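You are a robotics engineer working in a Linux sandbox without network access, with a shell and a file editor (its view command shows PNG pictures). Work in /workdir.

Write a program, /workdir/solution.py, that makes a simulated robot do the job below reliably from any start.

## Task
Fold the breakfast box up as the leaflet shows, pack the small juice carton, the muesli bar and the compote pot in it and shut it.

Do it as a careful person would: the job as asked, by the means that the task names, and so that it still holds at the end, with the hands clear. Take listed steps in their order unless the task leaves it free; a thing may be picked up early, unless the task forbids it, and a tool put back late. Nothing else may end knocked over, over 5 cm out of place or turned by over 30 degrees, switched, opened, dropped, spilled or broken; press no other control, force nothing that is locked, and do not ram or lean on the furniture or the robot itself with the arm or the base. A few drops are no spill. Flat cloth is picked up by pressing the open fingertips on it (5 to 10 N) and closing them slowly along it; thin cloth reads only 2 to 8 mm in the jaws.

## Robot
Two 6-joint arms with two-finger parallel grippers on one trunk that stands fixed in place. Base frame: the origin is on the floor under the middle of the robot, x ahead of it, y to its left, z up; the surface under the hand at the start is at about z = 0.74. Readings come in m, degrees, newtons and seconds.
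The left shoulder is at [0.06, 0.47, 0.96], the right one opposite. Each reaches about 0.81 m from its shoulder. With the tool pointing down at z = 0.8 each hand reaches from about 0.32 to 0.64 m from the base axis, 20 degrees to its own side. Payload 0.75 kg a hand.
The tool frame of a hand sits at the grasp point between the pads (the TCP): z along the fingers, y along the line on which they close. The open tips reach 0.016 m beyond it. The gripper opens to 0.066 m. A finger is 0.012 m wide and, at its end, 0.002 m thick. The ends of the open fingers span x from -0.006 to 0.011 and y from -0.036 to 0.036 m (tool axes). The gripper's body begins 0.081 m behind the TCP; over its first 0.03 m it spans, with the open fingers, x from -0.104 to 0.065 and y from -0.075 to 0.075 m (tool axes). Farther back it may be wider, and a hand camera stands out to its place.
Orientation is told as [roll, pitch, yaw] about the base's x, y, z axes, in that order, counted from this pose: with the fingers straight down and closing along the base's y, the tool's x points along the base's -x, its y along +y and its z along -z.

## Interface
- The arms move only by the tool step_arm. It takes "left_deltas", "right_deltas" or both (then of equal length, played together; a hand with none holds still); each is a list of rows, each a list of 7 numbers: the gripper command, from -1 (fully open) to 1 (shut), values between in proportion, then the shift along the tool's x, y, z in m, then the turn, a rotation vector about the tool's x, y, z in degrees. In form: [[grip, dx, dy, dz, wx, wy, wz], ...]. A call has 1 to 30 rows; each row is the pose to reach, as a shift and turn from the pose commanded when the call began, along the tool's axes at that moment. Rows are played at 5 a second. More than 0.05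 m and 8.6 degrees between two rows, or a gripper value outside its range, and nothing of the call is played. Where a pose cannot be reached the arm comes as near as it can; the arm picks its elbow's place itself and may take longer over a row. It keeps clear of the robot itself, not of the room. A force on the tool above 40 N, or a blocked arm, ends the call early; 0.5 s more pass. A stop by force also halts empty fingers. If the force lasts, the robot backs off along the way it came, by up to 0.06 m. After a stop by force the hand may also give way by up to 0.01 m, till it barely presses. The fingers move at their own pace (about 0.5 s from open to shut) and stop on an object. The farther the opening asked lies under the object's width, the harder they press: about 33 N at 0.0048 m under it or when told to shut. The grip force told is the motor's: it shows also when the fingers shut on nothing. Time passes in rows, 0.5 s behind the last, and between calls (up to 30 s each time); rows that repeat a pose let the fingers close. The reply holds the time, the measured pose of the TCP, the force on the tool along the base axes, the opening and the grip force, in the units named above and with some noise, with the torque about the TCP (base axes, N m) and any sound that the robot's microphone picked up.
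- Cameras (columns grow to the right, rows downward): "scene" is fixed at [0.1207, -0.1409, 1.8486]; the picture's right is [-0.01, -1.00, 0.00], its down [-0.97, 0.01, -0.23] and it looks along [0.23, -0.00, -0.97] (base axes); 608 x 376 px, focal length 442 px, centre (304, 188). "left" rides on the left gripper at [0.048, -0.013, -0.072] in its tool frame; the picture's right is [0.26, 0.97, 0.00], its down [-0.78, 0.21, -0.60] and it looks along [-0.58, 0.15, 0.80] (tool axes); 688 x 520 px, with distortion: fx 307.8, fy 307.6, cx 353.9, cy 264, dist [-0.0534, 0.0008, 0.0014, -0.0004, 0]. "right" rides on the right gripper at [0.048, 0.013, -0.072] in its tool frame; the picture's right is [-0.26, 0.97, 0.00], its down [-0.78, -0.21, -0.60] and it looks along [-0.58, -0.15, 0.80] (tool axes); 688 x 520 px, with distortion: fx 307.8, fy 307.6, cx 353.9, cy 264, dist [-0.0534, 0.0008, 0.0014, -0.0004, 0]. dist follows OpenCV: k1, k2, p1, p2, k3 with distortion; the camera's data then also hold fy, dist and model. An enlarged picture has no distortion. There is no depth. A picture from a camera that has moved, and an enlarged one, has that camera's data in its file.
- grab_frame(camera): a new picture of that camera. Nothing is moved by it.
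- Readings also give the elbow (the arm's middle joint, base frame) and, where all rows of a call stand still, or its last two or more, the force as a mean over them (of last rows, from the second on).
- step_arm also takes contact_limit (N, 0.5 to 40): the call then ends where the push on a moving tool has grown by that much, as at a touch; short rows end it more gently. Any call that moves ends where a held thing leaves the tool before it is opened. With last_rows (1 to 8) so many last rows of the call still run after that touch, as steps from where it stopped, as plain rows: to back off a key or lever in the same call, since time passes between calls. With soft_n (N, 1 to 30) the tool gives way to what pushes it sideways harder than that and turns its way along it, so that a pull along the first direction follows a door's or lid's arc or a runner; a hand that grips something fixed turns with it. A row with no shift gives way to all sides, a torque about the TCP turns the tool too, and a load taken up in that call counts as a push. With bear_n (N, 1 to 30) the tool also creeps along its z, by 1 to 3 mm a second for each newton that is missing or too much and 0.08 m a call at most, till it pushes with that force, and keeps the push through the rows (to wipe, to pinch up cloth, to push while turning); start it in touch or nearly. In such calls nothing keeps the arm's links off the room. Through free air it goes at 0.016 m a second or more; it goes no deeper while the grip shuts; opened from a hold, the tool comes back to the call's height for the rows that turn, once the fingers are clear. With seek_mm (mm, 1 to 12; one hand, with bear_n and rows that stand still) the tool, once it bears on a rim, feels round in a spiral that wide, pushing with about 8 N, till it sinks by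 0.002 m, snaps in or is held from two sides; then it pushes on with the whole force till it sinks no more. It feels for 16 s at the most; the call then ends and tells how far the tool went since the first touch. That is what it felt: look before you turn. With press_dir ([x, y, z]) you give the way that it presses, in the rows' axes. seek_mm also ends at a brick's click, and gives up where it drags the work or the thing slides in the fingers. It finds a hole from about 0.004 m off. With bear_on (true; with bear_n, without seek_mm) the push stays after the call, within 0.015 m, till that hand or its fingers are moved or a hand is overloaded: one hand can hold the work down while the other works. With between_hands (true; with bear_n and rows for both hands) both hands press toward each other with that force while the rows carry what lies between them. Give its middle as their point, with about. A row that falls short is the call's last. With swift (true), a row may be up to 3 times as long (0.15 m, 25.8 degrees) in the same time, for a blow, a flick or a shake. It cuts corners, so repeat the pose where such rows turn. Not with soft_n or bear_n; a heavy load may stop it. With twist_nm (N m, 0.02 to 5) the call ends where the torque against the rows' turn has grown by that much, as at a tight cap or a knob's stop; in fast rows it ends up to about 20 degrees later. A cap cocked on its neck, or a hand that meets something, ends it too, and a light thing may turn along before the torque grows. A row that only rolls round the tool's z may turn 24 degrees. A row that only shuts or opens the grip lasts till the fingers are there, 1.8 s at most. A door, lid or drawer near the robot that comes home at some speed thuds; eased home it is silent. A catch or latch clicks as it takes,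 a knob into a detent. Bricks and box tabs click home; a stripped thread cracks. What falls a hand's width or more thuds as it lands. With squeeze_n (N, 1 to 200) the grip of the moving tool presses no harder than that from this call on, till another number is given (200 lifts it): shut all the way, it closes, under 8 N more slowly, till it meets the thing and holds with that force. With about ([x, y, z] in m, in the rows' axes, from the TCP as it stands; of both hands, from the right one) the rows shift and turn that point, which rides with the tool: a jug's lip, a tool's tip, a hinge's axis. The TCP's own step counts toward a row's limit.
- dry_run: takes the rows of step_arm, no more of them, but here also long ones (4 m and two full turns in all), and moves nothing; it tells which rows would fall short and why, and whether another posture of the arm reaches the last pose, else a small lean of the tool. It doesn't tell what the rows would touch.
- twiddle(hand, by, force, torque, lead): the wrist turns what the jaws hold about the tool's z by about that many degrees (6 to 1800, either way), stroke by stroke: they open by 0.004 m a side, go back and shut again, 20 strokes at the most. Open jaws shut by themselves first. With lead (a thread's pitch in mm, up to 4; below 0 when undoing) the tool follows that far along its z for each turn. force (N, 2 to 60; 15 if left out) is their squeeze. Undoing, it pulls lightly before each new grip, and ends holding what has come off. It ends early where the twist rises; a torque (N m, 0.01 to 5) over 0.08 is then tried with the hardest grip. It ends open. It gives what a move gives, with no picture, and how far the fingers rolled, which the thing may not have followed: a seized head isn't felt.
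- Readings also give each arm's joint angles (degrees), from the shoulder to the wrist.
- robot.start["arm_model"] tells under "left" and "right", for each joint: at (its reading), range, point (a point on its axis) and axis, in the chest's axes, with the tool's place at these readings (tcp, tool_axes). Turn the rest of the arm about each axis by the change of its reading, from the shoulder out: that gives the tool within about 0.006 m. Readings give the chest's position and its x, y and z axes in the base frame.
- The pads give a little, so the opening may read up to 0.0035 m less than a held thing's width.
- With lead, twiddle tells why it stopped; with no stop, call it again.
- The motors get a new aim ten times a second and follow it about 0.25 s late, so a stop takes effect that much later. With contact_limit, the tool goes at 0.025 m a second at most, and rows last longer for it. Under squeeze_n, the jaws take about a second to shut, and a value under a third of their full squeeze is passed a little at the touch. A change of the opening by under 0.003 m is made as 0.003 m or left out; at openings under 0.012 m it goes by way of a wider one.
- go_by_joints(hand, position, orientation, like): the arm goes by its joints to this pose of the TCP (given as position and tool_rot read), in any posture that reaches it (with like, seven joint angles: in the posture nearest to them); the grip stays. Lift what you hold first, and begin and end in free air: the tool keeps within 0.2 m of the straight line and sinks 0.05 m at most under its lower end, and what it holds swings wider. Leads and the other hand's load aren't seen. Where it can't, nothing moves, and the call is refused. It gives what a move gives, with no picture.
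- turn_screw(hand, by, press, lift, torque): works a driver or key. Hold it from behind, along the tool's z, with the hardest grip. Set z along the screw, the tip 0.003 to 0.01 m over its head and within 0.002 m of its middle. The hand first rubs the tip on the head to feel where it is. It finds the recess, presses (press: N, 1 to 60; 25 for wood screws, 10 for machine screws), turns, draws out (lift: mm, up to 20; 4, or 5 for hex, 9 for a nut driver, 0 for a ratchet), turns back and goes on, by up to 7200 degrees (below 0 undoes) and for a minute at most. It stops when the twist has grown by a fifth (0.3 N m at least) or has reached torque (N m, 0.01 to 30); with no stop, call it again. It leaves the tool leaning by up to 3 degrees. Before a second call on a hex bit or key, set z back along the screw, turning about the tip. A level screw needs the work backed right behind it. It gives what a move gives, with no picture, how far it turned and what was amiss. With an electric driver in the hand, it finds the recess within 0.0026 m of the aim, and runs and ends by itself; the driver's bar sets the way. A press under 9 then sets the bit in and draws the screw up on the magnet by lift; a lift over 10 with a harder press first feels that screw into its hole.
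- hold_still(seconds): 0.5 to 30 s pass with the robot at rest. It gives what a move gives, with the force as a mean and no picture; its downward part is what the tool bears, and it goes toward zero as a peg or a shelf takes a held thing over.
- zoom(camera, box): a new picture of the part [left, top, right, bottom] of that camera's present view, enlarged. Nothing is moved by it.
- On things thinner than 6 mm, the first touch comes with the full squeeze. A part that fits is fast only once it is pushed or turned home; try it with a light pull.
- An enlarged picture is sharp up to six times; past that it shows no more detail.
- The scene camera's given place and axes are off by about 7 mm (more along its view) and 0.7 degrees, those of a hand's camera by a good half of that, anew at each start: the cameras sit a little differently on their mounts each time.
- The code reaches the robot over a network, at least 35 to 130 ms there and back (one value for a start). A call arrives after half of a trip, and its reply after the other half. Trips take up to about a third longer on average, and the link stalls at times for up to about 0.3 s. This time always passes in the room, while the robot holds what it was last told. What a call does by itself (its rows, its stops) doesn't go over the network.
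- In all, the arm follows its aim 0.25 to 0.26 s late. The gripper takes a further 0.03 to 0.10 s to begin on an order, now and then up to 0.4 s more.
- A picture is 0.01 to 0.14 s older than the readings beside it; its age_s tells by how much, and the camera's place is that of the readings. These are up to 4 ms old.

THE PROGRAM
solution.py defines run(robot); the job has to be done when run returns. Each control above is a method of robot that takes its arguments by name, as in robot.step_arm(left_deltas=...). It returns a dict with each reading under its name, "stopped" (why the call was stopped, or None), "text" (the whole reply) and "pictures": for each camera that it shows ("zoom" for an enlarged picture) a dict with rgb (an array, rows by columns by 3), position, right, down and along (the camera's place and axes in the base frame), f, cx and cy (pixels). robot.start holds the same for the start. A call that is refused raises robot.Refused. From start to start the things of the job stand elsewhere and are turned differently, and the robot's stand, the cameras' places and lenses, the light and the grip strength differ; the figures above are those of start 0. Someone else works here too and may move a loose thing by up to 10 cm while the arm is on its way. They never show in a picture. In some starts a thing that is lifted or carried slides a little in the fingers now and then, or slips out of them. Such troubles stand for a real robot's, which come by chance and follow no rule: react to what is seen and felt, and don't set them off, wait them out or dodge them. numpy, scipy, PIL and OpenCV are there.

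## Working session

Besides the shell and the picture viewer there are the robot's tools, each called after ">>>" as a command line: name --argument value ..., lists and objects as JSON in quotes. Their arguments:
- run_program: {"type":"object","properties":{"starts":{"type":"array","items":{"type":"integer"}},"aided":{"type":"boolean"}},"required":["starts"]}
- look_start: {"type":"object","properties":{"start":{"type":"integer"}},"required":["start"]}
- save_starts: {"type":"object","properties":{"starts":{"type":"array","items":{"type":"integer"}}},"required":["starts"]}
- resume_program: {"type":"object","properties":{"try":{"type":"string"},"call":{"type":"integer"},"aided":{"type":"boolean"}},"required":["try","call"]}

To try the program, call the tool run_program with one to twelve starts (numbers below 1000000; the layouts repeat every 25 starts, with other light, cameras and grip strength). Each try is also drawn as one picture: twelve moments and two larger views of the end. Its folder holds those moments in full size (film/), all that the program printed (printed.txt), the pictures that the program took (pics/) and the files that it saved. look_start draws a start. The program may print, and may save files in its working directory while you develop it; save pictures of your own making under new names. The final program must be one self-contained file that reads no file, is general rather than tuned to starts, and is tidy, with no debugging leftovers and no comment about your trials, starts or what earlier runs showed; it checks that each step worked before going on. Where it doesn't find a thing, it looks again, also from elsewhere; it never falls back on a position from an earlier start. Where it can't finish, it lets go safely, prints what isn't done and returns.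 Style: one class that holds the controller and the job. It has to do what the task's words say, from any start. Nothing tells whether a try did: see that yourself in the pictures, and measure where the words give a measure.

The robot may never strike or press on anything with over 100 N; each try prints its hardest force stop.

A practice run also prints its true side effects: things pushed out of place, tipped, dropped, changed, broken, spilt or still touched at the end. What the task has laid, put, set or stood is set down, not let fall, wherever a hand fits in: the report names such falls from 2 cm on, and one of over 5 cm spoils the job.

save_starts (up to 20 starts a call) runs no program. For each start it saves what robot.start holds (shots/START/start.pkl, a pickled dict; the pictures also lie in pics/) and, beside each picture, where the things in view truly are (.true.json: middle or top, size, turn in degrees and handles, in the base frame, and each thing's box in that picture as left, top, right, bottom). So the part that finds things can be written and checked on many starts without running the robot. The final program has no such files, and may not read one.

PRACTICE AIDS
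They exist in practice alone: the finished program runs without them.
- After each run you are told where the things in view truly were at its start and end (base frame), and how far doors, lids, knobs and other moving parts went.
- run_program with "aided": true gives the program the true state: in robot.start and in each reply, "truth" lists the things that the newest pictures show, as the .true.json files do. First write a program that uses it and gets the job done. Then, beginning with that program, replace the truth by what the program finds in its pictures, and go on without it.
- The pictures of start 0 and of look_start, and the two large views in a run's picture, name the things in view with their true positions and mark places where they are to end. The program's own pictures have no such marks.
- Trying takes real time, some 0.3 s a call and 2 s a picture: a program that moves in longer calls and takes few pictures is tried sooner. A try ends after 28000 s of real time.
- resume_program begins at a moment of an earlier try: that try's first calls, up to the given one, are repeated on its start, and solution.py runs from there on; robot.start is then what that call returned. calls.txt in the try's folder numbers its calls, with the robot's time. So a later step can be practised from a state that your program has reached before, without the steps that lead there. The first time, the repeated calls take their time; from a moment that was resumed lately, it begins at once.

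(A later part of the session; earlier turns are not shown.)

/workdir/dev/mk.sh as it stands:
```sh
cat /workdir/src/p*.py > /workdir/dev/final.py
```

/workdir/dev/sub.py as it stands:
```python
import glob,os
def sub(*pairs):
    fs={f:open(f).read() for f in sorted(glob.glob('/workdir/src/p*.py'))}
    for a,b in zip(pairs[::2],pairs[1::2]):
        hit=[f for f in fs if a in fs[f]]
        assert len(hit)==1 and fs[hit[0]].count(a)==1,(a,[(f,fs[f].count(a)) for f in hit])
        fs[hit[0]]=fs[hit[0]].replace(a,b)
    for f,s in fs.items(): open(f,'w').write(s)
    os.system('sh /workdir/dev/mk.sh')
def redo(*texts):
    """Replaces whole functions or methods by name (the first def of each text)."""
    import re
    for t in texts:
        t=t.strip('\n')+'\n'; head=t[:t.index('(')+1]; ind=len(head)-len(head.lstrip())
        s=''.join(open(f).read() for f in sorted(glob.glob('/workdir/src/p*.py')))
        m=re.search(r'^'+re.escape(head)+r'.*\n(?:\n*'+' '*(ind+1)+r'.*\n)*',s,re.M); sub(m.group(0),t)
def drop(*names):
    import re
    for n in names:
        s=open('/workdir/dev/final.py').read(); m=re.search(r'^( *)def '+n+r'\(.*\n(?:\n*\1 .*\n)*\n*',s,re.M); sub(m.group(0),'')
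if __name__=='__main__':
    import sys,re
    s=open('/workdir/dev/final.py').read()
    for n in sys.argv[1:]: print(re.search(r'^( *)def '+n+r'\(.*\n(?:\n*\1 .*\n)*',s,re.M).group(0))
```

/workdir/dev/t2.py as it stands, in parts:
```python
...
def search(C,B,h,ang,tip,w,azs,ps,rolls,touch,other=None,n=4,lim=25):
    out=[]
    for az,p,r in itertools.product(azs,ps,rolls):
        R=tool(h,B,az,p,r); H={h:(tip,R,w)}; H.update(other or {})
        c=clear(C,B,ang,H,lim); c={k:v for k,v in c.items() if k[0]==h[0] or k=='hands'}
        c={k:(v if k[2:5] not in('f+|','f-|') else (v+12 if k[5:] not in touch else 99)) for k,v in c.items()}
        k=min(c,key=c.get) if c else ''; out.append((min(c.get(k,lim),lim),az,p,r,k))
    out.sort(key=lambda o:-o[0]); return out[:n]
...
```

```bash
cd /workdir/dev && PYTHONPATH=. python -c "
from sub import *
sub('SHUTTING_PLACE = (360, -15, -90)','SHUTTING_PLACE = (357, -15, -90)')" && cp final.py final_082.py && cp solution_wrapper.py ../solution.py && cat ../solution.py; sed -n 54,63p wrap.py | cut -c1-260
```

```text
import sys; sys.path.insert(0,'/workdir/dev')
import wrap
run = wrap.runner(max_tries=4)
    def track(s,views,state,*a,**kw):
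        t=time.process_time(); r=final.plain[0](views,state,*a,**kw); t=time.process_time()-t; T,old=s.full_truth(r.state) if s.aided else (None,[]); s.nobs+=1
        pickle.dump(dict(views=[packed(v) for v in views],state=state,args=a,kw=kw,truth=T,stale=old,result=r,step=s.step,offset=getattr(s,'offset',None)),open(f'obs{s.nobs:03}.pk','wb'))
        u=max(r.unsure[[0,1,2,*map(STATE.index,a[0])]])
        if T is None: s.log('O',s.nobs,text(r.state),f'share {r.share:.2f} u{u:.1f}'); return r
        if not hasattr(s,'offset'): s.offset=np.r_[(r.state-T)[:3],np.zeros(len(T)-3)]; s.log('offset',s.offset[:3].round(1))
        e=r.state-T-s.offset; bad=[f'{short(n)}{v:+.0f}' for n,v,l in zip(STATE,e,[3.5,3.5,2.5]+[25 if 'ridge' in n or 'inner' in n else 6 for n in STATE[3:]]) if abs(v)>l]
        s.log('O',s.nobs,text(T+s.offset),f'share {r.share:.2f} u{u:.1f} err',ints(e[:3]),*(['BAD']+bad if bad else []),*['?'+short(n) for n in old if n in a[0]])
        if s.lean_on_truth and bad: return SimpleNamespace(state=T+s.offset,unsure=r.unsure*0,share=1)
        return r
```

>>> run_program --starts '[205,222,204,206,210,211,212,213,215,217,220,221]' --aided true

```text
start 205: the program ran to its end; ended at 1078 s after 658 calls; force stops 0; side effects: none; picture: runs/082_start205/film.png
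truly, at the start (base frame, m): breakfast box middle [0.3, 0.032, 0.741], turned -90.0 degrees; small juice carton middle [0.351, -0.252, 0.756], turned -28.0 degrees; breakfast box inside top [0.304, 0.032, 0.742], turned -90.0 degrees; muesli bar middle [0.462, 0.355, 0.749], turned -30.0 degrees; compote pot middle [0.572, -0.231, 0.757], turned -72.0 degrees; breakfast box right wall top middle [0.3, -0.134, 0.741], turned to 0.0 degrees (shut 90.0, open 0.0); breakfast box right outer wall middle [0.3, -0.103, 0.741], turned to 0.0 degrees (shut 90.0, open 0.0); breakfast box right inner wall middle [0.3, -0.165, 0.741], turned to 0.0 degrees (shut 90.0, open 0.0); breakfast box right back ear middle [0.386, -0.097, 0.741], turned to 0.0 degrees (shut 90.0, open 0.0); breakfast box right front ear middle [0.214, -0.097, 0.741], turned to -0.0 degrees (shut 90.0, open 0.0); breakfast box right lid wing middle [0.476, -0.088, 0.741], turned to 0.0 degrees (shut 90.0, open 0.0); breakfast box back wall middle [0.388, 0.032, 0.741], turned to -0.0 degrees (shut 90.0, open 0.0); breakfast box left outer wall middle [0.3, 0.167, 0.741], turned to 0.0 degrees (shut 90.0, open 0.0); breakfast box left front ear middle [0.214, 0.161, 0.741], turned to -0.0 degrees (shut 90.0, open 0.0); breakfast box front wall middle [0.213, 0.032, 0.741], turned to 0.0 degrees (shut 90.0, open 0.0); breakfast box left wall top middle [0.3, 0.198, 0.741], turned to 0.0 degrees (shut 90.0, open 0.0)
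truly, at the end (base frame, m): breakfast box right wall top middle [0.354, -0.117, 0.799], turned to 92.3 degrees (shut 90.0, open 0.0); breakfast box right outer wall middle [0.354, -0.119, 0.77], turned to 89.6 degrees (shut 90.0, open 0.0); breakfast box right inner wall middle [0.354, -0.114, 0.77], turned to 88.0 degrees (shut 90.0, open 0.0); breakfast box right lid wing middle [0.353, -0.11, 0.775], turned to 92.1 degrees (shut 90.0, open 0.0); breakfast box left wall top middle [0.358, 0.091, 0.799], turned to 88.6 degrees (shut 90.0, open 0.0); breakfast box left outer wall middle [0.358, 0.093, 0.77], turned to 89.6 degrees (shut 90.0, open 0.0)
truly, parts that move: breakfast box right wall top turns from 90 (shut) to 0 (open) degrees: 0 at the start, 0 to 103.1 on the way, 92.3 at the end; breakfast box right outer wall turns from 90 (shut) to 0 (open) degrees: 0 at the start, 0 to 90.7 on the way, 89.6 at the end; breakfast box right inner wall turns from 90 (shut) to 0 (open) degrees: 0 at the start, 0 to 101.3 on the way, 88 at the end; breakfast box right back ear turns from 90 (shut) to 0 (open) degrees: 0 at the start, -29.5 to 164.2 on the way, 89.5 at the end; breakfast box right front ear turns from 90 (shut) to 0 (open) degrees: -0 at the start, -30 to 166.6 on the way, 89.5 at the end; breakfast box right lid wing turns from 90 (shut) to 0 (open) degrees: 0 at the start, 0 to 172 on the way, 92.1 at the end; breakfast box back wall turns from 90 (shut) to 0 (open) degrees: -0 at the start, -0 to 148.8 on the way, 91.2 at the end; breakfast box left outer wall turns from 90 (shut) to 0 (open) degrees: 0 at the start, 0 to 90.8 on the way, 89.6 at the end
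The box is folded, packed and shut.

start 222: the program ran to its end; ended at 1139 s after 686 calls; force stops 0; side effects: none; picture: runs/082_start222/film.png
truly, at the start (base frame, m): breakfast box middle [0.32, 0.07, 0.741], turned -69.0 degrees; small juice carton middle [0.461, -0.308, 0.756], turned 28.0 degrees; breakfast box inside top [0.324, 0.072, 0.742], turned -69.0 degrees; muesli bar middle [0.457, 0.353, 0.749], turned -63.0 degrees; compote pot middle [0.523, -0.175, 0.757], turned 175.0 degrees; breakfast box right wall top middle [0.379, -0.085, 0.741], turned to 0.0 degrees (shut 90.0, open 0.0); breakfast box right inner wall middle [0.39, -0.114, 0.741], turned to 0.0 degrees (shut 90.0, open 0.0); breakfast box right front ear middle [0.285, -0.081, 0.741], turned to -0.0 degrees (shut 90.0, open 0.0); breakfast box right outer wall middle [0.368, -0.056, 0.741], turned to 0.0 degrees (shut 90.0, open 0.0); breakfast box right back ear middle [0.446, -0.02, 0.741], turned to 0.0 degrees (shut 90.0, open 0.0); breakfast box left back ear middle [0.355, 0.222, 0.741], turned to 0.0 degrees (shut 90.0, open 0.0); breakfast box front wall middle [0.239, 0.039, 0.741], turned to 0.0 degrees (shut 90.0, open 0.0); breakfast box left lid wing middle [0.442, 0.244, 0.741], turned to 0.0 degrees (shut 90.0, open 0.0); breakfast box left outer wall middle [0.272, 0.197, 0.741], turned to 0.0 degrees (shut 90.0, open 0.0); breakfast box left wall top middle [0.261, 0.226, 0.741], turned to 0.0 degrees (shut 90.0, open 0.0); breakfast box back wall middle [0.402, 0.101, 0.741], turned to -0.0 degrees (shut 90.0, open 0.0)
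truly, at the end (base frame, m): breakfast box right wall top middle [0.36, -0.122, 0.799], turned to 95.4 degrees (shut 90.0, open 0.0); breakfast box right inner wall middle [0.36, -0.119, 0.77], turned to 84.4 degrees (shut 90.0, open 0.0); breakfast box left wall top middle [0.358, 0.086, 0.799], turned to 89.1 degrees (shut 90.0, open 0.0); breakfast box left outer wall middle [0.358, 0.088, 0.77], turned to 89.5 degrees (shut 90.0, open 0.0)
truly, parts that move: breakfast box right wall top turns from 90 (shut) to 0 (open) degrees: 0 at the start, 0 to 103.1 on the way, 95.4 at the end; breakfast box right inner wall turns from 90 (shut) to 0 (open) degrees: 0 at the start, 0 to 102.9 on the way, 84.4 at the end; breakfast box right front ear turns from 90 (shut) to 0 (open) degrees: -0 at the start, -31 to 153.6 on the way, 89.5 at the end; breakfast box right outer wall turns from 90 (shut) to 0 (open) degrees: 0 at the start, 0 to 90.9 on the way, 89.6 at the end; breakfast box right back ear turns from 90 (shut) to 0 (open) degrees: 0 at the start, -29.7 to 163.7 on the way, 89.5 at the end; breakfast box left back ear turns from 90 (shut) to 0 (open) degrees: 0 at the start, -17.4 to 158.8 on the way, 89.5 at the end; breakfast box front wall turns from 90 (shut) to 0 (open) degrees: 0 at the start, 0 to 149.3 on the way, 89.2 at the end; breakfast box left lid wing turns from 90 (shut) to 0 (open) degrees: 0 at the start, 0 to 172 on the way, 89.1 at the end
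The box is folded, packed and shut.

start 204: the program ran to its end; ended at 892 s after 543 calls; force stops 0; side effects: none; picture: runs/082_start204/film.png
truly, at the start (base frame, m): breakfast box middle [0.335, 0.022, 0.741], turned -89.0 degrees; small juice carton middle [0.486, -0.244, 0.756], turned 17.0 degrees; breakfast box inside top [0.339, 0.023, 0.742], turned -89.0 degrees; muesli bar middle [0.469, 0.465, 0.749], turned 146.0 degrees; compote pot middle [0.57, -0.087, 0.759], turned -17.0 degrees; breakfast box left wall top middle [0.332, 0.189, 0.741], turned to -0.0 degrees (shut 90.0, open 0.0); breakfast box left inner wall middle [0.332, 0.22, 0.741], turned to -0.0 degrees (shut 90.0, open 0.0); breakfast box left outer wall middle [0.333, 0.157, 0.741], turned to -0.0 degrees (shut 90.0, open 0.0); breakfast box left back ear middle [0.419, 0.153, 0.741], turned to -0.0 degrees (shut 90.0, open 0.0); breakfast box left front ear middle [0.247, 0.15, 0.741], turned to -0.0 degrees (shut 90.0, open 0.0); breakfast box right front ear middle [0.251, -0.108, 0.741], turned to 0.0 degrees (shut 90.0, open 0.0); breakfast box right outer wall middle [0.337, -0.112, 0.741], turned to 0.0 degrees (shut 90.0, open 0.0); breakfast box left lid wing middle [0.509, 0.144, 0.741], turned to 0.0 degrees (shut 90.0, open 0.0); breakfast box right wall top middle [0.337, -0.144, 0.741], turned to -0.0 degrees (shut 90.0, open 0.0); breakfast box front wall middle [0.248, 0.021, 0.741], turned to -0.0 degrees (shut 90.0, open 0.0); breakfast box right inner wall middle [0.338, -0.175, 0.741], turned to -0.0 degrees (shut 90.0, open 0.0)
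truly, at the end (base frame, m): breakfast box right wall top middle [0.345, -0.122, 0.799], turned to 90.1 degrees (shut 90.0, open 0.0); breakfast box right outer wall middle [0.345, -0.124, 0.77], turned to 89.6 degrees (shut 90.0, open 0.0); breakfast box right inner wall middle [0.345, -0.12, 0.77], turned to 90.0 degrees (shut 90.0, open 0.0); breakfast box right lid wing middle [0.344, -0.116, 0.775], turned to 88.5 degrees (shut 90.0, open 0.0); breakfast box left wall top middle [0.354, 0.085, 0.799], turned to 89.1 degrees (shut 90.0, open 0.0); breakfast box left outer wall middle [0.354, 0.088, 0.77], turned to 89.6 degrees (shut 90.0, open 0.0)
truly, parts that move: breakfast box left wall top turns from 90 (shut) to 0 (open) degrees: -0 at the start, -0 to 103.2 on the way, 89.1 at the end; breakfast box left inner wall turns from 90 (shut) to 0 (open) degrees: -0 at the start, -0 to 104.5 on the way, 90.6 at the end; breakfast box left outer wall turns from 90 (shut) to 0 (open) degrees: -0 at the start, -0 to 90.8 on the way, 89.6 at the end; breakfast box left back ear turns from 90 (shut) to 0 (open) degrees: -0 at the start, -18.4 to 160 on the way, 89.5 at the end; breakfast box left front ear turns from 90 (shut) to 0 (open) degrees: -0 at the start, -18.2 to 161.8 on the way, 89.5 at the end; breakfast box right front ear turns from 90 (shut) to 0 (open) degrees: 0 at the start, -29.5 to 166.9 on the way, 89.5 at the end; breakfast box right outer wall turns from 90 (shut) to 0 (open) degrees: 0 at the start, 0 to 90.8 on the way, 89.6 at the end; breakfast box left lid wing turns from 90 (shut) to 0 (open) degrees: 0 at the start, 0 to 172 on the way, 89.9 at the end
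The box is folded, packed and shut.

start 206: the program ran to its end; ended at 998 s after 588 calls; force stops 0; side effects: none; picture: runs/082_start206/film.png
truly, at the start (base frame, m): breakfast box middle [0.354, -0.154, 0.741], turned -63.0 degrees; small juice carton middle [0.335, -0.385, 0.756], turned 165.0 degrees; breakfast box inside top [0.358, -0.152, 0.742], turned -63.0 degrees; compote pot middle [0.743, -0.317, 0.757], turned 107.0 degrees; breakfast box right wall top middle [0.428, -0.303, 0.741], turned to 0.0 degrees (shut 90.0, open 0.0); breakfast box right outer wall middle [0.414, -0.275, 0.741], turned to 0.0 degrees (shut 90.0, open 0.0); breakfast box right inner wall middle [0.442, -0.33, 0.741], turned to 0.0 degrees (shut 90.0, open 0.0); breakfast box right front ear middle [0.335, -0.308, 0.741], turned to -0.0 degrees (shut 90.0, open 0.0); breakfast box right back ear middle [0.489, -0.231, 0.741], turned to 0.0 degrees (shut 90.0, open 0.0); breakfast box left back ear middle [0.373, 0.0, 0.741], turned to 0.0 degrees (shut 90.0, open 0.0); breakfast box left wall top middle [0.28, -0.005, 0.741], turned to 0.0 degrees (shut 90.0, open 0.0); breakfast box left outer wall middle [0.294, -0.033, 0.741], turned to 0.0 degrees (shut 90.0, open 0.0); breakfast box front wall middle [0.276, -0.193, 0.741], turned to 0.0 degrees (shut 90.0, open 0.0); breakfast box left inner wall middle [0.266, 0.022, 0.741], turned to 0.0 degrees (shut 90.0, open 0.0); breakfast box back wall middle [0.433, -0.115, 0.741], turned to -0.0 degrees (shut 90.0, open 0.0); breakfast box right lid wing middle [0.565, -0.182, 0.741], turned to 0.0 degrees (shut 90.0, open 0.0)
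truly, at the end (base frame, m): breakfast box right wall top middle [0.347, -0.121, 0.799], turned to 91.5 degrees (shut 90.0, open 0.0); breakfast box right outer wall middle [0.347, -0.124, 0.77], turned to 89.6 degrees (shut 90.0, open 0.0); breakfast box right inner wall middle [0.347, -0.119, 0.77], turned to 88.8 degrees (shut 90.0, open 0.0); breakfast box right lid wing middle [0.346, -0.115, 0.775], turned to 89.8 degrees (shut 90.0, open 0.0); breakfast box left wall top middle [0.348, 0.086, 0.799], turned to 88.9 degrees (shut 90.0, open 0.0); breakfast box left outer wall middle [0.348, 0.089, 0.77], turned to 89.6 degrees (shut 90.0, open 0.0)
truly, parts that move: breakfast box right wall top turns from 90 (shut) to 0 (open) degrees: 0 at the start, 0 to 103.2 on the way, 91.5 at the end; breakfast box right outer wall turns from 90 (shut) to 0 (open) degrees: 0 at the start, 0 to 90.7 on the way, 89.6 at the end; breakfast box right inner wall turns from 90 (shut) to 0 (open) degrees: 0 at the start, 0 to 101.8 on the way, 88.8 at the end; breakfast box right front ear turns from 90 (shut) to 0 (open) degrees: -0 at the start, -32.7 to 154 on the way, 89.5 at the end; breakfast box right back ear turns from 90 (shut) to 0 (open) degrees: 0 at the start, -30.3 to 162.7 on the way, 89.5 at the end; breakfast box left back ear turns from 90 (shut) to 0 (open) degrees: 0 at the start, -18.1 to 160.7 on the way, 89.5 at the end; breakfast box left wall top turns from 90 (shut) to 0 (open) degrees: 0 at the start, 0 to 103.4 on the way, 88.9 at the end; breakfast box left outer wall turns from 90 (shut) to 0 (open) degrees: 0 at the start, 0 to 90.8 on the way, 89.6 at the end
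The box is folded, packed and shut.

start 210: the program ran to its end; ended at 919 s after 554 calls; force stops 0; side effects: none; picture: runs/082_start210/film.png
truly, at the start (base frame, m): breakfast box middle [0.277, 0.073, 0.741], turned -76.0 degrees; small juice carton middle [0.581, -0.082, 0.756], turned -20.0 degrees; breakfast box inside top [0.281, 0.074, 0.742], turned -76.0 degrees; muesli bar middle [0.334, 0.384, 0.749], turned -160.0 degrees; compote pot middle [0.579, -0.272, 0.757], turned -10.0 degrees; breakfast box right wall top middle [0.317, -0.088, 0.741], turned to 0.0 degrees (shut 90.0, open 0.0); breakfast box right outer wall middle [0.309, -0.058, 0.741], turned to 0.0 degrees (shut 90.0, open 0.0); breakfast box right inner wall middle [0.325, -0.118, 0.741], turned to 0.0 degrees (shut 90.0, open 0.0); breakfast box left back ear middle [0.329, 0.219, 0.741], turned to 0.0 degrees (shut 90.0, open 0.0); breakfast box right back ear middle [0.391, -0.032, 0.741], turned to 0.0 degrees (shut 90.0, open 0.0); breakfast box left lid wing middle [0.419, 0.231, 0.741], turned to 0.0 degrees (shut 90.0, open 0.0); breakfast box back wall middle [0.362, 0.094, 0.741], turned to -0.0 degrees (shut 90.0, open 0.0); breakfast box right front ear middle [0.225, -0.073, 0.741], turned to -0.0 degrees (shut 90.0, open 0.0); breakfast box lid middle [0.446, 0.115, 0.741], turned to -0.0 degrees (shut 90.0, open 0.0); breakfast box left outer wall middle [0.244, 0.204, 0.741], turned to 0.0 degrees (shut 90.0, open 0.0); breakfast box left wall top middle [0.237, 0.234, 0.741], turned to 0.0 degrees (shut 90.0, open 0.0)
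truly, at the end (base frame, m): breakfast box right wall top middle [0.347, -0.126, 0.799], turned to 93.6 degrees (shut 90.0, open 0.0); breakfast box right outer wall middle [0.347, -0.128, 0.77], turned to 89.6 degrees (shut 90.0, open 0.0); breakfast box right inner wall middle [0.347, -0.124, 0.77], turned to 86.7 degrees (shut 90.0, open 0.0); breakfast box right lid wing middle [0.346, -0.119, 0.775], turned to 90.5 degrees (shut 90.0, open 0.0); breakfast box left wall top middle [0.351, 0.082, 0.799], turned to 87.9 degrees (shut 90.0, open 0.0); breakfast box left outer wall middle [0.351, 0.084, 0.77], turned to 89.6 degrees (shut 90.0, open 0.0)
truly, parts that move: breakfast box right wall top turns from 90 (shut) to 0 (open) degrees: 0 at the start, 0 to 103.6 on the way, 93.6 at the end; breakfast box right outer wall turns from 90 (shut) to 0 (open) degrees: 0 at the start, 0 to 90.6 on the way, 89.6 at the end; breakfast box right inner wall turns from 90 (shut) to 0 (open) degrees: 0 at the start, 0 to 106.8 on the way, 86.7 at the end; breakfast box left back ear turns from 90 (shut) to 0 (open) degrees: 0 at the start, -19.1 to 159.4 on the way, 89.5 at the end; breakfast box right back ear turns from 90 (shut) to 0 (open) degrees: 0 at the start, -29.7 to 162.6 on the way, 89.5 at the end; breakfast box left lid wing turns from 90 (shut) to 0 (open) degrees: 0 at the start, 0 to 172 on the way, 92.7 at the end; breakfast box back wall turns from 90 (shut) to 0 (open) degrees: -0 at the start, -0 to 149 on the way, 91.2 at the end; breakfast box right front ear turns from 90 (shut) to 0 (open) degrees: -0 at the start, -30.1 to 167.6 on the way, 89.5 at the end
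The box is folded, packed and shut.

start 211: the program ran to its end; ended at 1075 s after 667 calls; force stops 0; side effects: none; picture: runs/082_start211/film.png
truly, at the start (base frame, m): breakfast box middle [0.369, 0.012, 0.741], turned -58.0 degrees; small juice carton middle [0.333, -0.324, 0.756], turned -178.0 degrees; breakfast box inside top [0.372, 0.014, 0.742], turned -58.0 degrees; muesli bar middle [0.46, 0.474, 0.749], turned -7.0 degrees; compote pot middle [0.57, -0.23, 0.757], turned -2.0 degrees; breakfast box left back ear middle [0.373, 0.167, 0.741], turned to 0.0 degrees (shut 90.0, open 0.0); breakfast box left lid wing middle [0.454, 0.206, 0.741], turned to 0.0 degrees (shut 90.0, open 0.0); breakfast box left outer wall middle [0.297, 0.126, 0.741], turned to 0.0 degrees (shut 90.0, open 0.0); breakfast box left wall top middle [0.28, 0.153, 0.741], turned to 0.0 degrees (shut 90.0, open 0.0); breakfast box left inner wall middle [0.264, 0.179, 0.741], turned to 0.0 degrees (shut 90.0, open 0.0); breakfast box back wall middle [0.443, 0.058, 0.741], turned to -0.0 degrees (shut 90.0, open 0.0); breakfast box lid middle [0.516, 0.104, 0.741], turned to -0.0 degrees (shut 90.0, open 0.0); breakfast box left front ear middle [0.227, 0.076, 0.741], turned to -0.0 degrees (shut 90.0, open 0.0); breakfast box right front ear middle [0.365, -0.143, 0.741], turned to -0.0 degrees (shut 90.0, open 0.0); breakfast box tuck flap middle [0.587, 0.149, 0.741], turned to -0.0 degrees (shut 90.0, open 0.0); breakfast box front wall middle [0.295, -0.035, 0.741], turned to 0.0 degrees (shut 90.0, open 0.0)
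truly, at the end (base frame, m): breakfast box right wall top middle [0.351, -0.119, 0.799], turned to 93.2 degrees (shut 90.0, open 0.0); breakfast box right outer wall middle [0.35, -0.121, 0.77], turned to 89.6 degrees (shut 90.0, open 0.0); breakfast box right inner wall middle [0.351, -0.116, 0.77], turned to 87.0 degrees (shut 90.0, open 0.0); breakfast box right lid wing middle [0.349, -0.113, 0.775], turned to 88.9 degrees (shut 90.0, open 0.0); breakfast box left wall top middle [0.352, 0.089, 0.799], turned to 88.7 degrees (shut 90.0, open 0.0); breakfast box left outer wall middle [0.352, 0.091, 0.77], turned to 89.6 degrees (shut 90.0, open 0.0); breakfast box left inner wall middle [0.352, 0.086, 0.771], turned to 90.9 degrees (shut 90.0, open 0.0); breakfast box left lid wing middle [0.35, 0.083, 0.775], turned to 90.0 degrees (shut 90.0, open 0.0)
truly, parts that move: breakfast box left back ear turns from 90 (shut) to 0 (open) degrees: 0 at the start, -18.3 to 162.6 on the way, 89.5 at the end; breakfast box left lid wing turns from 90 (shut) to 0 (open) degrees: 0 at the start, 0 to 172 on the way, 90 at the end; breakfast box left outer wall turns from 90 (shut) to 0 (open) degrees: 0 at the start, 0 to 90.9 on the way, 89.6 at the end; breakfast box left wall top turns from 90 (shut) to 0 (open) degrees: 0 at the start, 0 to 103.1 on the way, 88.7 at the end; breakfast box left inner wall turns from 90 (shut) to 0 (open) degrees: 0 at the start, 0 to 106.4 on the way, 90.9 at the end; breakfast box back wall turns from 90 (shut) to 0 (open) degrees: -0 at the start, -0 to 148.6 on the way, 91.3 at the end; breakfast box lid turns from 90 (shut) to 0 (open) degrees: -0 at the start, -63.6 to 90.8 on the way, 90.8 at the end; breakfast box left front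 ear turns from 90 (shut) to 0 (open) degrees: -0 at the start, -18.7 to 162 on the way, 89.5 at the end
The box is folded, packed and shut.

start 212: the program ran to its end; ended at 956 s after 584 calls; force stops 0; side effects: none; picture: runs/082_start212/film.png
truly, at the start (base frame, m): breakfast box middle [0.276, -0.142, 0.741], turned -125.0 degrees; small juice carton middle [0.281, -0.406, 0.756], turned 172.0 degrees; breakfast box inside top [0.279, -0.145, 0.742], turned -125.0 degrees; muesli bar middle [0.434, 0.272, 0.749], turned -119.0 degrees; compote pot middle [0.42, -0.362, 0.759], turned 168.0 degrees; breakfast box left front ear middle [0.281, 0.013, 0.741], turned to -0.0 degrees (shut 90.0, open 0.0); breakfast box left outer wall middle [0.354, -0.032, 0.741], turned to -0.0 degrees (shut 90.0, open 0.0); breakfast box front wall middle [0.205, -0.092, 0.741], turned to 0.0 degrees (shut 90.0, open 0.0); breakfast box left wall top middle [0.372, -0.007, 0.741], turned to -0.0 degrees (shut 90.0, open 0.0); breakfast box left inner wall middle [0.39, 0.018, 0.741], turned to -0.0 degrees (shut 90.0, open 0.0); breakfast box left back ear middle [0.421, -0.087, 0.741], turned to 0.0 degrees (shut 90.0, open 0.0); breakfast box right lid wing middle [0.35, -0.342, 0.741], turned to 0.0 degrees (shut 90.0, open 0.0); breakfast box back wall middle [0.347, -0.193, 0.741], turned to 0.0 degrees (shut 90.0, open 0.0); breakfast box right back ear middle [0.271, -0.298, 0.741], turned to 0.0 degrees (shut 90.0, open 0.0); breakfast box tuck flap middle [0.485, -0.292, 0.741], turned to -0.0 degrees (shut 90.0, open 0.0); breakfast box lid middle [0.418, -0.243, 0.741], turned to -0.0 degrees (shut 90.0, open 0.0)
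truly, at the end (base frame, m): breakfast box middle [0.344, -0.02, 0.741], turned -88.0 degrees; breakfast box right wall top middle [0.348, -0.123, 0.799], turned to 95.4 degrees (shut 90.0, open 0.0); breakfast box right front ear middle [0.315, -0.124, 0.769], turned to 89.5 degrees (shut 90.0, open 0.0); breakfast box right outer wall middle [0.348, -0.126, 0.77], turned to 89.6 degrees (shut 90.0, open 0.0); breakfast box right inner wall middle [0.348, -0.121, 0.77], turned to 84.5 degrees (shut 90.0, open 0.0); breakfast box right lid wing middle [0.347, -0.117, 0.775], turned to 91.1 degrees (shut 90.0, open 0.0); breakfast box left wall top middle [0.341, 0.084, 0.799], turned to 87.9 degrees (shut 90.0, open 0.0); breakfast box left outer wall middle [0.341, 0.086, 0.77], turned to 89.6 degrees (shut 90.0, open 0.0)
truly, parts that move: breakfast box left front ear turns from 90 (shut) to 0 (open) degrees: -0 at the start, -16.9 to 159.6 on the way, 89.5 at the end; breakfast box left outer wall turns from 90 (shut) to 0 (open) degrees: -0 at the start, -0 to 90.9 on the way, 89.6 at the end; breakfast box front wall turns from 90 (shut) to 0 (open) degrees: 0 at the start, 0 to 148.4 on the way, 89.1 at the end; breakfast box left wall top turns from 90 (shut) to 0 (open) degrees: -0 at the start, -0 to 103.2 on the way, 87.9 at the end; breakfast box left inner wall turns from 90 (shut) to 0 (open) degrees: -0 at the start, -0 to 105 on the way, 91.8 at the end; breakfast box left back ear turns from 90 (shut) to 0 (open) degrees: 0 at the start, -17.3 to 162.1 on the way, 89.5 at the end; breakfast box right lid wing turns from 90 (shut) to 0 (open) degrees: 0 at the start, 0 to 172 on the way, 91.1 at the end; breakfast box back wall turns from 90 (shut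) to 0 (open) degrees: 0 at the start, 0 to 148.3 on the way, 91.3 at the end
The box is folded, packed and shut.

start 213: the program ran to its end; ended at 950 s after 550 calls; force stops 0; side effects: none; picture: runs/082_start213/film.png
truly, at the start (base frame, m): breakfast box middle [0.252, -0.005, 0.741], turned -120.0 degrees; small juice carton middle [0.6, -0.286, 0.756], turned -121.0 degrees; breakfast box inside top [0.255, -0.007, 0.742], turned -120.0 degrees; muesli bar middle [0.463, 0.339, 0.749], turned 82.0 degrees; compote pot middle [0.464, -0.227, 0.759], turned 115.0 degrees; breakfast box left back ear middle [0.391, 0.063, 0.741], turned to -0.0 degrees (shut 90.0, open 0.0); breakfast box left wall top middle [0.336, 0.139, 0.741], turned to -0.0 degrees (shut 90.0, open 0.0); breakfast box left inner wall middle [0.351, 0.165, 0.741], turned to -0.0 degrees (shut 90.0, open 0.0); breakfast box left outer wall middle [0.32, 0.112, 0.741], turned to -0.0 degrees (shut 90.0, open 0.0); breakfast box left lid wing middle [0.464, 0.009, 0.741], turned to -0.0 degrees (shut 90.0, open 0.0); breakfast box left front ear middle [0.243, 0.15, 0.741], turned to -0.0 degrees (shut 90.0, open 0.0); breakfast box back wall middle [0.327, -0.049, 0.741], turned to -0.0 degrees (shut 90.0, open 0.0); breakfast box lid middle [0.402, -0.093, 0.741], turned to 0.0 degrees (shut 90.0, open 0.0); breakfast box front wall middle [0.177, 0.039, 0.741], turned to 0.0 degrees (shut 90.0, open 0.0); breakfast box right back ear middle [0.261, -0.16, 0.741], turned to 0.0 degrees (shut 90.0, open 0.0); breakfast box right outer wall middle [0.184, -0.121, 0.741], turned to 0.0 degrees (shut 90.0, open 0.0)
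truly, at the end (base frame, m): breakfast box right wall top middle [0.349, -0.124, 0.799], turned to 91.9 degrees (shut 90.0, open 0.0); breakfast box right outer wall middle [0.349, -0.126, 0.77], turned to 89.6 degrees (shut 90.0, open 0.0); breakfast box right inner wall middle [0.349, -0.121, 0.77], turned to 88.3 degrees (shut 90.0, open 0.0); breakfast box left wall top middle [0.355, 0.084, 0.799], turned to 88.3 degrees (shut 90.0, open 0.0); breakfast box left outer wall middle [0.355, 0.086, 0.77], turned to 89.6 degrees (shut 90.0, open 0.0)
truly, parts that move: breakfast box left back ear turns from 90 (shut) to 0 (open) degrees: -0 at the start, -17.9 to 162.1 on the way, 89.5 at the end; breakfast box left wall top turns from 90 (shut) to 0 (open) degrees: -0 at the start, -0 to 103.4 on the way, 88.3 at the end; breakfast box left inner wall turns from 90 (shut) to 0 (open) degrees: -0 at the start, -0 to 102.5 on the way, 91.4 at the end; breakfast box left outer wall turns from 90 (shut) to 0 (open) degrees: -0 at the start, -0 to 90.7 on the way, 89.6 at the end; breakfast box left lid wing turns from 90 (shut) to 0 (open) degrees: -0 at the start, -0.4 to 172 on the way, 91.5 at the end; breakfast box left front ear turns from 90 (shut) to 0 (open) degrees: -0 at the start, -16.2 to 160.5 on the way, 89.5 at the end; breakfast box back wall turns from 90 (shut) to 0 (open) degrees: -0 at the start, -0 to 149 on the way, 91.2 at the end; breakfast box lid turns from 90 (shut) to 0 (open) degrees: 0 at the start, -64.1 to 90.9 on the way, 90.9 at the end
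The box is folded, packed and shut.

start 215: the program ran to its end; ended at 934 s after 548 calls; force stops 0; side effects: none; picture: runs/082_start215/film.png
truly, at the start (base frame, m): breakfast box middle [0.339, -0.068, 0.741], turned -60.0 degrees; small juice carton middle [0.495, -0.282, 0.758], turned 179.0 degrees; breakfast box inside top [0.342, -0.066, 0.742], turned -60.0 degrees; muesli bar middle [0.54, 0.161, 0.751], turned 47.0 degrees; compote pot middle [0.528, -0.396, 0.757], turned -110.0 degrees; breakfast box back wall middle [0.415, -0.024, 0.741], turned to -0.0 degrees (shut 90.0, open 0.0); breakfast box left back ear middle [0.348, 0.087, 0.741], turned to 0.0 degrees (shut 90.0, open 0.0); breakfast box left outer wall middle [0.271, 0.049, 0.741], turned to 0.0 degrees (shut 90.0, open 0.0); breakfast box left wall top middle [0.255, 0.076, 0.741], turned to -0.0 degrees (shut 90.0, open 0.0); breakfast box left lid wing middle [0.431, 0.123, 0.741], turned to 0.0 degrees (shut 90.0, open 0.0); breakfast box lid middle [0.489, 0.019, 0.741], turned to -0.0 degrees (shut 90.0, open 0.0); breakfast box left inner wall middle [0.24, 0.102, 0.741], turned to -0.0 degrees (shut 90.0, open 0.0); breakfast box left front ear middle [0.2, 0.001, 0.741], turned to 0.0 degrees (shut 90.0, open 0.0); breakfast box front wall middle [0.263, -0.112, 0.741], turned to -0.0 degrees (shut 90.0, open 0.0); breakfast box right inner wall middle [0.437, -0.239, 0.741], turned to -0.0 degrees (shut 90.0, open 0.0); breakfast box right back ear middle [0.478, -0.137, 0.741], turned to -0.0 degrees (shut 90.0, open 0.0)
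truly, at the end (base frame, m): breakfast box right wall top middle [0.344, -0.122, 0.799], turned to 95.4 degrees (shut 90.0, open 0.0); breakfast box right outer wall middle [0.344, -0.125, 0.77], turned to 89.6 degrees (shut 90.0, open 0.0); breakfast box right inner wall middle [0.344, -0.12, 0.77], turned to 84.3 degrees (shut 90.0, open 0.0); breakfast box right lid wing middle [0.343, -0.116, 0.775], turned to 90.1 degrees (shut 90.0, open 0.0); breakfast box left wall top middle [0.351, 0.085, 0.799], turned to 87.9 degrees (shut 90.0, open 0.0)
truly, parts that move: breakfast box back wall turns from 90 (shut) to 0 (open) degrees: -0 at the start, -0 to 149.1 on the way, 91.3 at the end; breakfast box left back ear turns from 90 (shut) to 0 (open) degrees: 0 at the start, -19.8 to 164.2 on the way, 89.5 at the end; breakfast box left outer wall turns from 90 (shut) to 0 (open) degrees: 0 at the start, 0 to 90.9 on the way, 89.6 at the end; breakfast box left wall top turns from 90 (shut) to 0 (open) degrees: -0 at the start, -0 to 103.4 on the way, 87.9 at the end; breakfast box left lid wing turns from 90 (shut) to 0 (open) degrees: 0 at the start, 0 to 172 on the way, 92.7 at the end; breakfast box lid turns from 90 (shut) to 0 (open) degrees: -0 at the start, -64 to 90.8 on the way, 90.8 at the end; breakfast box left inner wall turns from 90 (shut) to 0 (open) degrees: -0 at the start, -0.1 to 106.3 on the way, 91.8 at the end; breakfast box left front ear turns from 90 (shut) to 0 (open) degrees: 0 at the start, -18.6 to 160.8 on the way, 89.5 at the end
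The box is folded, packed and shut.

start 217: the program ran to its end; ended at 1039 s after 657 calls; force stops 0; side effects: none; picture: runs/082_start217/film.png
truly, at the start (base frame, m): breakfast box middle [0.397, -0.203, 0.741], turned -127.0 degrees; small juice carton middle [0.364, -0.395, 0.758], turned 166.0 degrees; breakfast box inside top [0.4, -0.206, 0.742], turned -127.0 degrees; muesli bar middle [0.434, 0.274, 0.749], turned -38.0 degrees; compote pot middle [0.698, -0.245, 0.757], turned -100.0 degrees; breakfast box left front ear middle [0.407, -0.049, 0.741], turned to -0.0 degrees (shut 90.0, open 0.0); breakfast box right back ear middle [0.386, -0.358, 0.741], turned to -0.0 degrees (shut 90.0, open 0.0); breakfast box right wall top middle [0.295, -0.335, 0.741], turned to 0.0 degrees (shut 90.0, open 0.0); breakfast box right inner wall middle [0.277, -0.36, 0.741], turned to 0.0 degrees (shut 90.0, open 0.0); breakfast box right outer wall middle [0.314, -0.311, 0.741], turned to -0.0 degrees (shut 90.0, open 0.0); breakfast box right lid wing middle [0.464, -0.405, 0.741], turned to 0.0 degrees (shut 90.0, open 0.0); breakfast box front wall middle [0.327, -0.15, 0.741], turned to -0.0 degrees (shut 90.0, open 0.0); breakfast box left outer wall middle [0.479, -0.096, 0.741], turned to -0.0 degrees (shut 90.0, open 0.0); breakfast box right front ear middle [0.25, -0.254, 0.741], turned to -0.0 degrees (shut 90.0, open 0.0); breakfast box left wall top middle [0.498, -0.072, 0.741], turned to -0.0 degrees (shut 90.0, open 0.0); breakfast box left inner wall middle [0.517, -0.047, 0.741], turned to -0.0 degrees (shut 90.0, open 0.0)
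truly, at the end (base frame, m): breakfast box right wall top middle [0.348, -0.121, 0.799], turned to 94.7 degrees (shut 90.0, open 0.0); breakfast box right outer wall middle [0.348, -0.123, 0.77], turned to 89.6 degrees (shut 90.0, open 0.0); breakfast box right inner wall middle [0.348, -0.118, 0.77], turned to 85.2 degrees (shut 90.0, open 0.0); breakfast box left wall top middle [0.345, 0.087, 0.799], turned to 88.1 degrees (shut 90.0, open 0.0); breakfast box left outer wall middle [0.345, 0.089, 0.77], turned to 89.6 degrees (shut 90.0, open 0.0)
truly, parts that move: breakfast box left front ear turns from 90 (shut) to 0 (open) degrees: -0 at the start, -19.5 to 164.3 on the way, 89.5 at the end; breakfast box right back ear turns from 90 (shut) to 0 (open) degrees: -0 at the start, -29.4 to 165.1 on the way, 89.5 at the end; breakfast box right wall top turns from 90 (shut) to 0 (open) degrees: 0 at the start, 0 to 103.3 on the way, 94.7 at the end; breakfast box right inner wall turns from 90 (shut) to 0 (open) degrees: 0 at the start, 0 to 106.8 on the way, 85.2 at the end; breakfast box right outer wall turns from 90 (shut) to 0 (open) degrees: -0 at the start, -0 to 90.8 on the way, 89.6 at the end; breakfast box right lid wing turns from 90 (shut) to 0 (open) degrees: 0 at the start, 0 to 172 on the way, 90.1 at the end; breakfast box front wall turns from 90 (shut) to 0 (open) degrees: -0 at the start, -0 to 150.2 on the way, 89.3 at the end; breakfast box left outer wall turns from 90 (shut) to 0 (open) degrees: -0 at the start, -0 to 91 on the way, 89.6 at the end
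The box is folded, packed and shut.

start 220: the program ran to its end; ended at 884 s after 557 calls; force stops 0; side effects: none; picture: runs/082_start220/film.png
truly, at the start (base frame, m): breakfast box middle [0.35, -0.121, 0.741], turned -57.0 degrees; small juice carton middle [0.498, -0.35, 0.758], turned 98.0 degrees; breakfast box inside top [0.353, -0.119, 0.742], turned -57.0 degrees; muesli bar middle [0.542, 0.347, 0.749], turned -70.0 degrees; compote pot middle [0.601, -0.342, 0.757], turned -93.0 degrees; breakfast box right front ear middle [0.349, -0.277, 0.741], turned to -0.0 degrees (shut 90.0, open 0.0); breakfast box right wall top middle [0.441, -0.26, 0.741], turned to -0.0 degrees (shut 90.0, open 0.0); breakfast box right outer wall middle [0.424, -0.234, 0.741], turned to -0.0 degrees (shut 90.0, open 0.0); breakfast box right inner wall middle [0.458, -0.286, 0.741], turned to -0.0 degrees (shut 90.0, open 0.0); breakfast box left back ear middle [0.35, 0.034, 0.741], turned to 0.0 degrees (shut 90.0, open 0.0); breakfast box left lid wing middle [0.431, 0.075, 0.741], turned to 0.0 degrees (shut 90.0, open 0.0); breakfast box right back ear middle [0.492, -0.182, 0.741], turned to 0.0 degrees (shut 90.0, open 0.0); breakfast box left outer wall middle [0.275, -0.009, 0.741], turned to -0.0 degrees (shut 90.0, open 0.0); breakfast box left wall top middle [0.258, 0.017, 0.741], turned to 0.0 degrees (shut 90.0, open 0.0); breakfast box left inner wall middle [0.241, 0.043, 0.741], turned to 0.0 degrees (shut 90.0, open 0.0); breakfast box front wall middle [0.277, -0.169, 0.741], turned to 0.0 degrees (shut 90.0, open 0.0)
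truly, at the end (base frame, m): breakfast box right wall top middle [0.352, -0.131, 0.799], turned to 95.6 degrees (shut 90.0, open 0.0); breakfast box right front ear middle [0.319, -0.13, 0.769], turned to 89.5 degrees (shut 90.0, open 0.0); breakfast box right outer wall middle [0.352, -0.133, 0.77], turned to 89.6 degrees (shut 90.0, open 0.0); breakfast box right inner wall middle [0.352, -0.128, 0.77], turned to 83.7 degrees (shut 90.0, open 0.0); breakfast box right lid wing middle [0.351, -0.125, 0.775], turned to 89.0 degrees (shut 90.0, open 0.0); breakfast box left wall top middle [0.354, 0.077, 0.799], turned to 88.9 degrees (shut 90.0, open 0.0)
truly, parts that move: breakfast box right front ear turns from 90 (shut) to 0 (open) degrees: -0 at the start, -32.2 to 161.4 on the way, 89.5 at the end; breakfast box right wall top turns from 90 (shut) to 0 (open) degrees: -0 at the start, -0 to 103.5 on the way, 95.6 at the end; breakfast box right outer wall turns from 90 (shut) to 0 (open) degrees: -0 at the start, -0 to 90.5 on the way, 89.6 at the end; breakfast box right inner wall turns from 90 (shut) to 0 (open) degrees: -0 at the start, -0 to 106.8 on the way, 83.7 at the end; breakfast box left back ear turns from 90 (shut) to 0 (open) degrees: 0 at the start, -18.7 to 161.1 on the way, 89.5 at the end; breakfast box left lid wing turns from 90 (shut) to 0 (open) degrees: 0 at the start, 0 to 172 on the way, 94.2 at the end; breakfast box right back ear turns from 90 (shut) to 0 (open) degrees: 0 at the start, -29.5 to 163.8 on the way, 89.5 at the end; breakfast box left outer wall turns from 90 (shut) to 0 (open) degrees: -0 at the start, -0 to 90.8 on the way, 89.6 at the end
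The box is folded, packed and shut.

start 221: the program ran to its end; ended at 913 s after 569 calls; force stops 0; side effects: none; picture: runs/082_start221/film.png
truly, at the start (base frame, m): breakfast box middle [0.32, -0.174, 0.741], turned -100.0 degrees; small juice carton middle [0.42, -0.413, 0.756], turned 152.0 degrees; breakfast box inside top [0.324, -0.175, 0.742], turned -100.0 degrees; muesli bar middle [0.582, 0.266, 0.749], turned 102.0 degrees; compote pot middle [0.477, -0.289, 0.759], turned 70.0 degrees; breakfast box left inner wall middle [0.356, 0.02, 0.741], turned to -0.0 degrees (shut 90.0, open 0.0); breakfast box left wall top middle [0.35, -0.011, 0.741], turned to -0.0 degrees (shut 90.0, open 0.0); breakfast box left outer wall middle [0.345, -0.041, 0.741], turned to -0.0 degrees (shut 90.0, open 0.0); breakfast box left front ear middle [0.259, -0.032, 0.741], turned to -0.0 degrees (shut 90.0, open 0.0); breakfast box left back ear middle [0.428, -0.063, 0.741], turned to 0.0 degrees (shut 90.0, open 0.0); breakfast box right back ear middle [0.381, -0.317, 0.741], turned to 0.0 degrees (shut 90.0, open 0.0); breakfast box right outer wall middle [0.296, -0.307, 0.741], turned to 0.0 degrees (shut 90.0, open 0.0); breakfast box left lid wing middle [0.515, -0.089, 0.741], turned to 0.0 degrees (shut 90.0, open 0.0); breakfast box right wall top middle [0.29, -0.338, 0.741], turned to -0.0 degrees (shut 90.0, open 0.0); breakfast box right lid wing middle [0.472, -0.323, 0.741], turned to 0.0 degrees (shut 90.0, open 0.0); breakfast box right inner wall middle [0.285, -0.368, 0.741], turned to -0.0 degrees (shut 90.0, open 0.0)
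truly, at the end (base frame, m): breakfast box right wall top middle [0.345, -0.129, 0.799], turned to 94.9 degrees (shut 90.0, open 0.0); breakfast box right outer wall middle [0.345, -0.131, 0.77], turned to 89.6 degrees (shut 90.0, open 0.0); breakfast box right inner wall middle [0.345, -0.126, 0.77], turned to 84.4 degrees (shut 90.0, open 0.0); breakfast box left wall top middle [0.35, 0.078, 0.799], turned to 88.6 degrees (shut 90.0, open 0.0)
truly, parts that move: breakfast box left inner wall turns from 90 (shut) to 0 (open) degrees: -0 at the start, -0 to 106.5 on the way, 91.2 at the end; breakfast box left wall top turns from 90 (shut) to 0 (open) degrees: -0 at the start, -0 to 103.4 on the way, 88.6 at the end; breakfast box left outer wall turns from 90 (shut) to 0 (open) degrees: -0 at the start, -0 to 90.9 on the way, 89.6 at the end; breakfast box left front ear turns from 90 (shut) to 0 (open) degrees: -0 at the start, -17.3 to 163.5 on the way, 89.5 at the end; breakfast box left back ear turns from 90 (shut) to 0 (open) degrees: 0 at the start, -18.9 to 162.5 on the way, 89.5 at the end; breakfast box right back ear turns from 90 (shut) to 0 (open) degrees: 0 at the start, -28.6 to 163.1 on the way, 89.5 at the end; breakfast box right outer wall turns from 90 (shut) to 0 (open) degrees: 0 at the start, 0 to 90.5 on the way, 89.6 at the end; breakfast box left lid wing turns from 90 (shut) to 0 (open) degrees: 0 at the start, 0 to 172 on the way, 92.8 at the end
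The box is folded, packed and shut.
```

```bash
cd /workdir && cp dev/final.py solution.py; python - <<'EOF'
import glob,re
import numpy as np
for r in sorted(glob.glob('/workdir/runs/082*')):
    L=open(r+'/log.txt').read().splitlines()
    sh=[float(re.search(r'share (\S+)',l).group(1)) for l in L if l[:2]=='O ']
    re_=[' '.join(l.split()[:5]) for l in L if l[0]=='#' and 'try 0' not in l and 'try' in l]
    print(r[-3:],'obs',len(sh),'share min/med %.2f/%.2f'%(min(sh),np.median(sh)),'low',sum(s<=0.33 for s in sh),re_,[l[:90] for l in L if l[0]=='X'])
EOF
```

```text
204 obs 32 share min/med 0.39/0.50 low 0 [] []
205 obs 58 share min/med 0.13/0.32 low 32 ['#10 fold_side left try 1'] ["X RuntimeError the box does not look as it should ['fold_side:1588', 'observe:1144']"]
206 obs 33 share min/med 0.28/0.47 low 2 [] []
210 obs 32 share min/med 0.43/0.50 low 0 [] []
211 obs 35 share min/med 0.34/0.44 low 0 ['#0 calibrate try 1 call', '#21 shut try 1 call'] []
212 obs 34 share min/med 0.40/0.48 low 0 ['#4 align_blank try 1 call'] []
213 obs 32 share min/med 0.32/0.47 low 1 [] []
215 obs 31 share min/med 0.43/0.51 low 0 [] []
217 obs 37 share min/med 0.34/0.47 low 0 ['#4 align_blank try 1 call', '#15 bend_flaps try 1 call'] []
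220 obs 31 share min/med 0.38/0.47 low 0 [] []
221 obs 31 share min/med 0.41/0.49 low 0 [] []
222 obs 45 share min/med 0.18/0.46 low 13 ['#15 bend_flaps try 1 call', '#15 bend_flaps try 2 call'] ["X RuntimeError the box does not look as it should ['bend_flaps:1664', 'bend_tuck:1630', 'o"]
```

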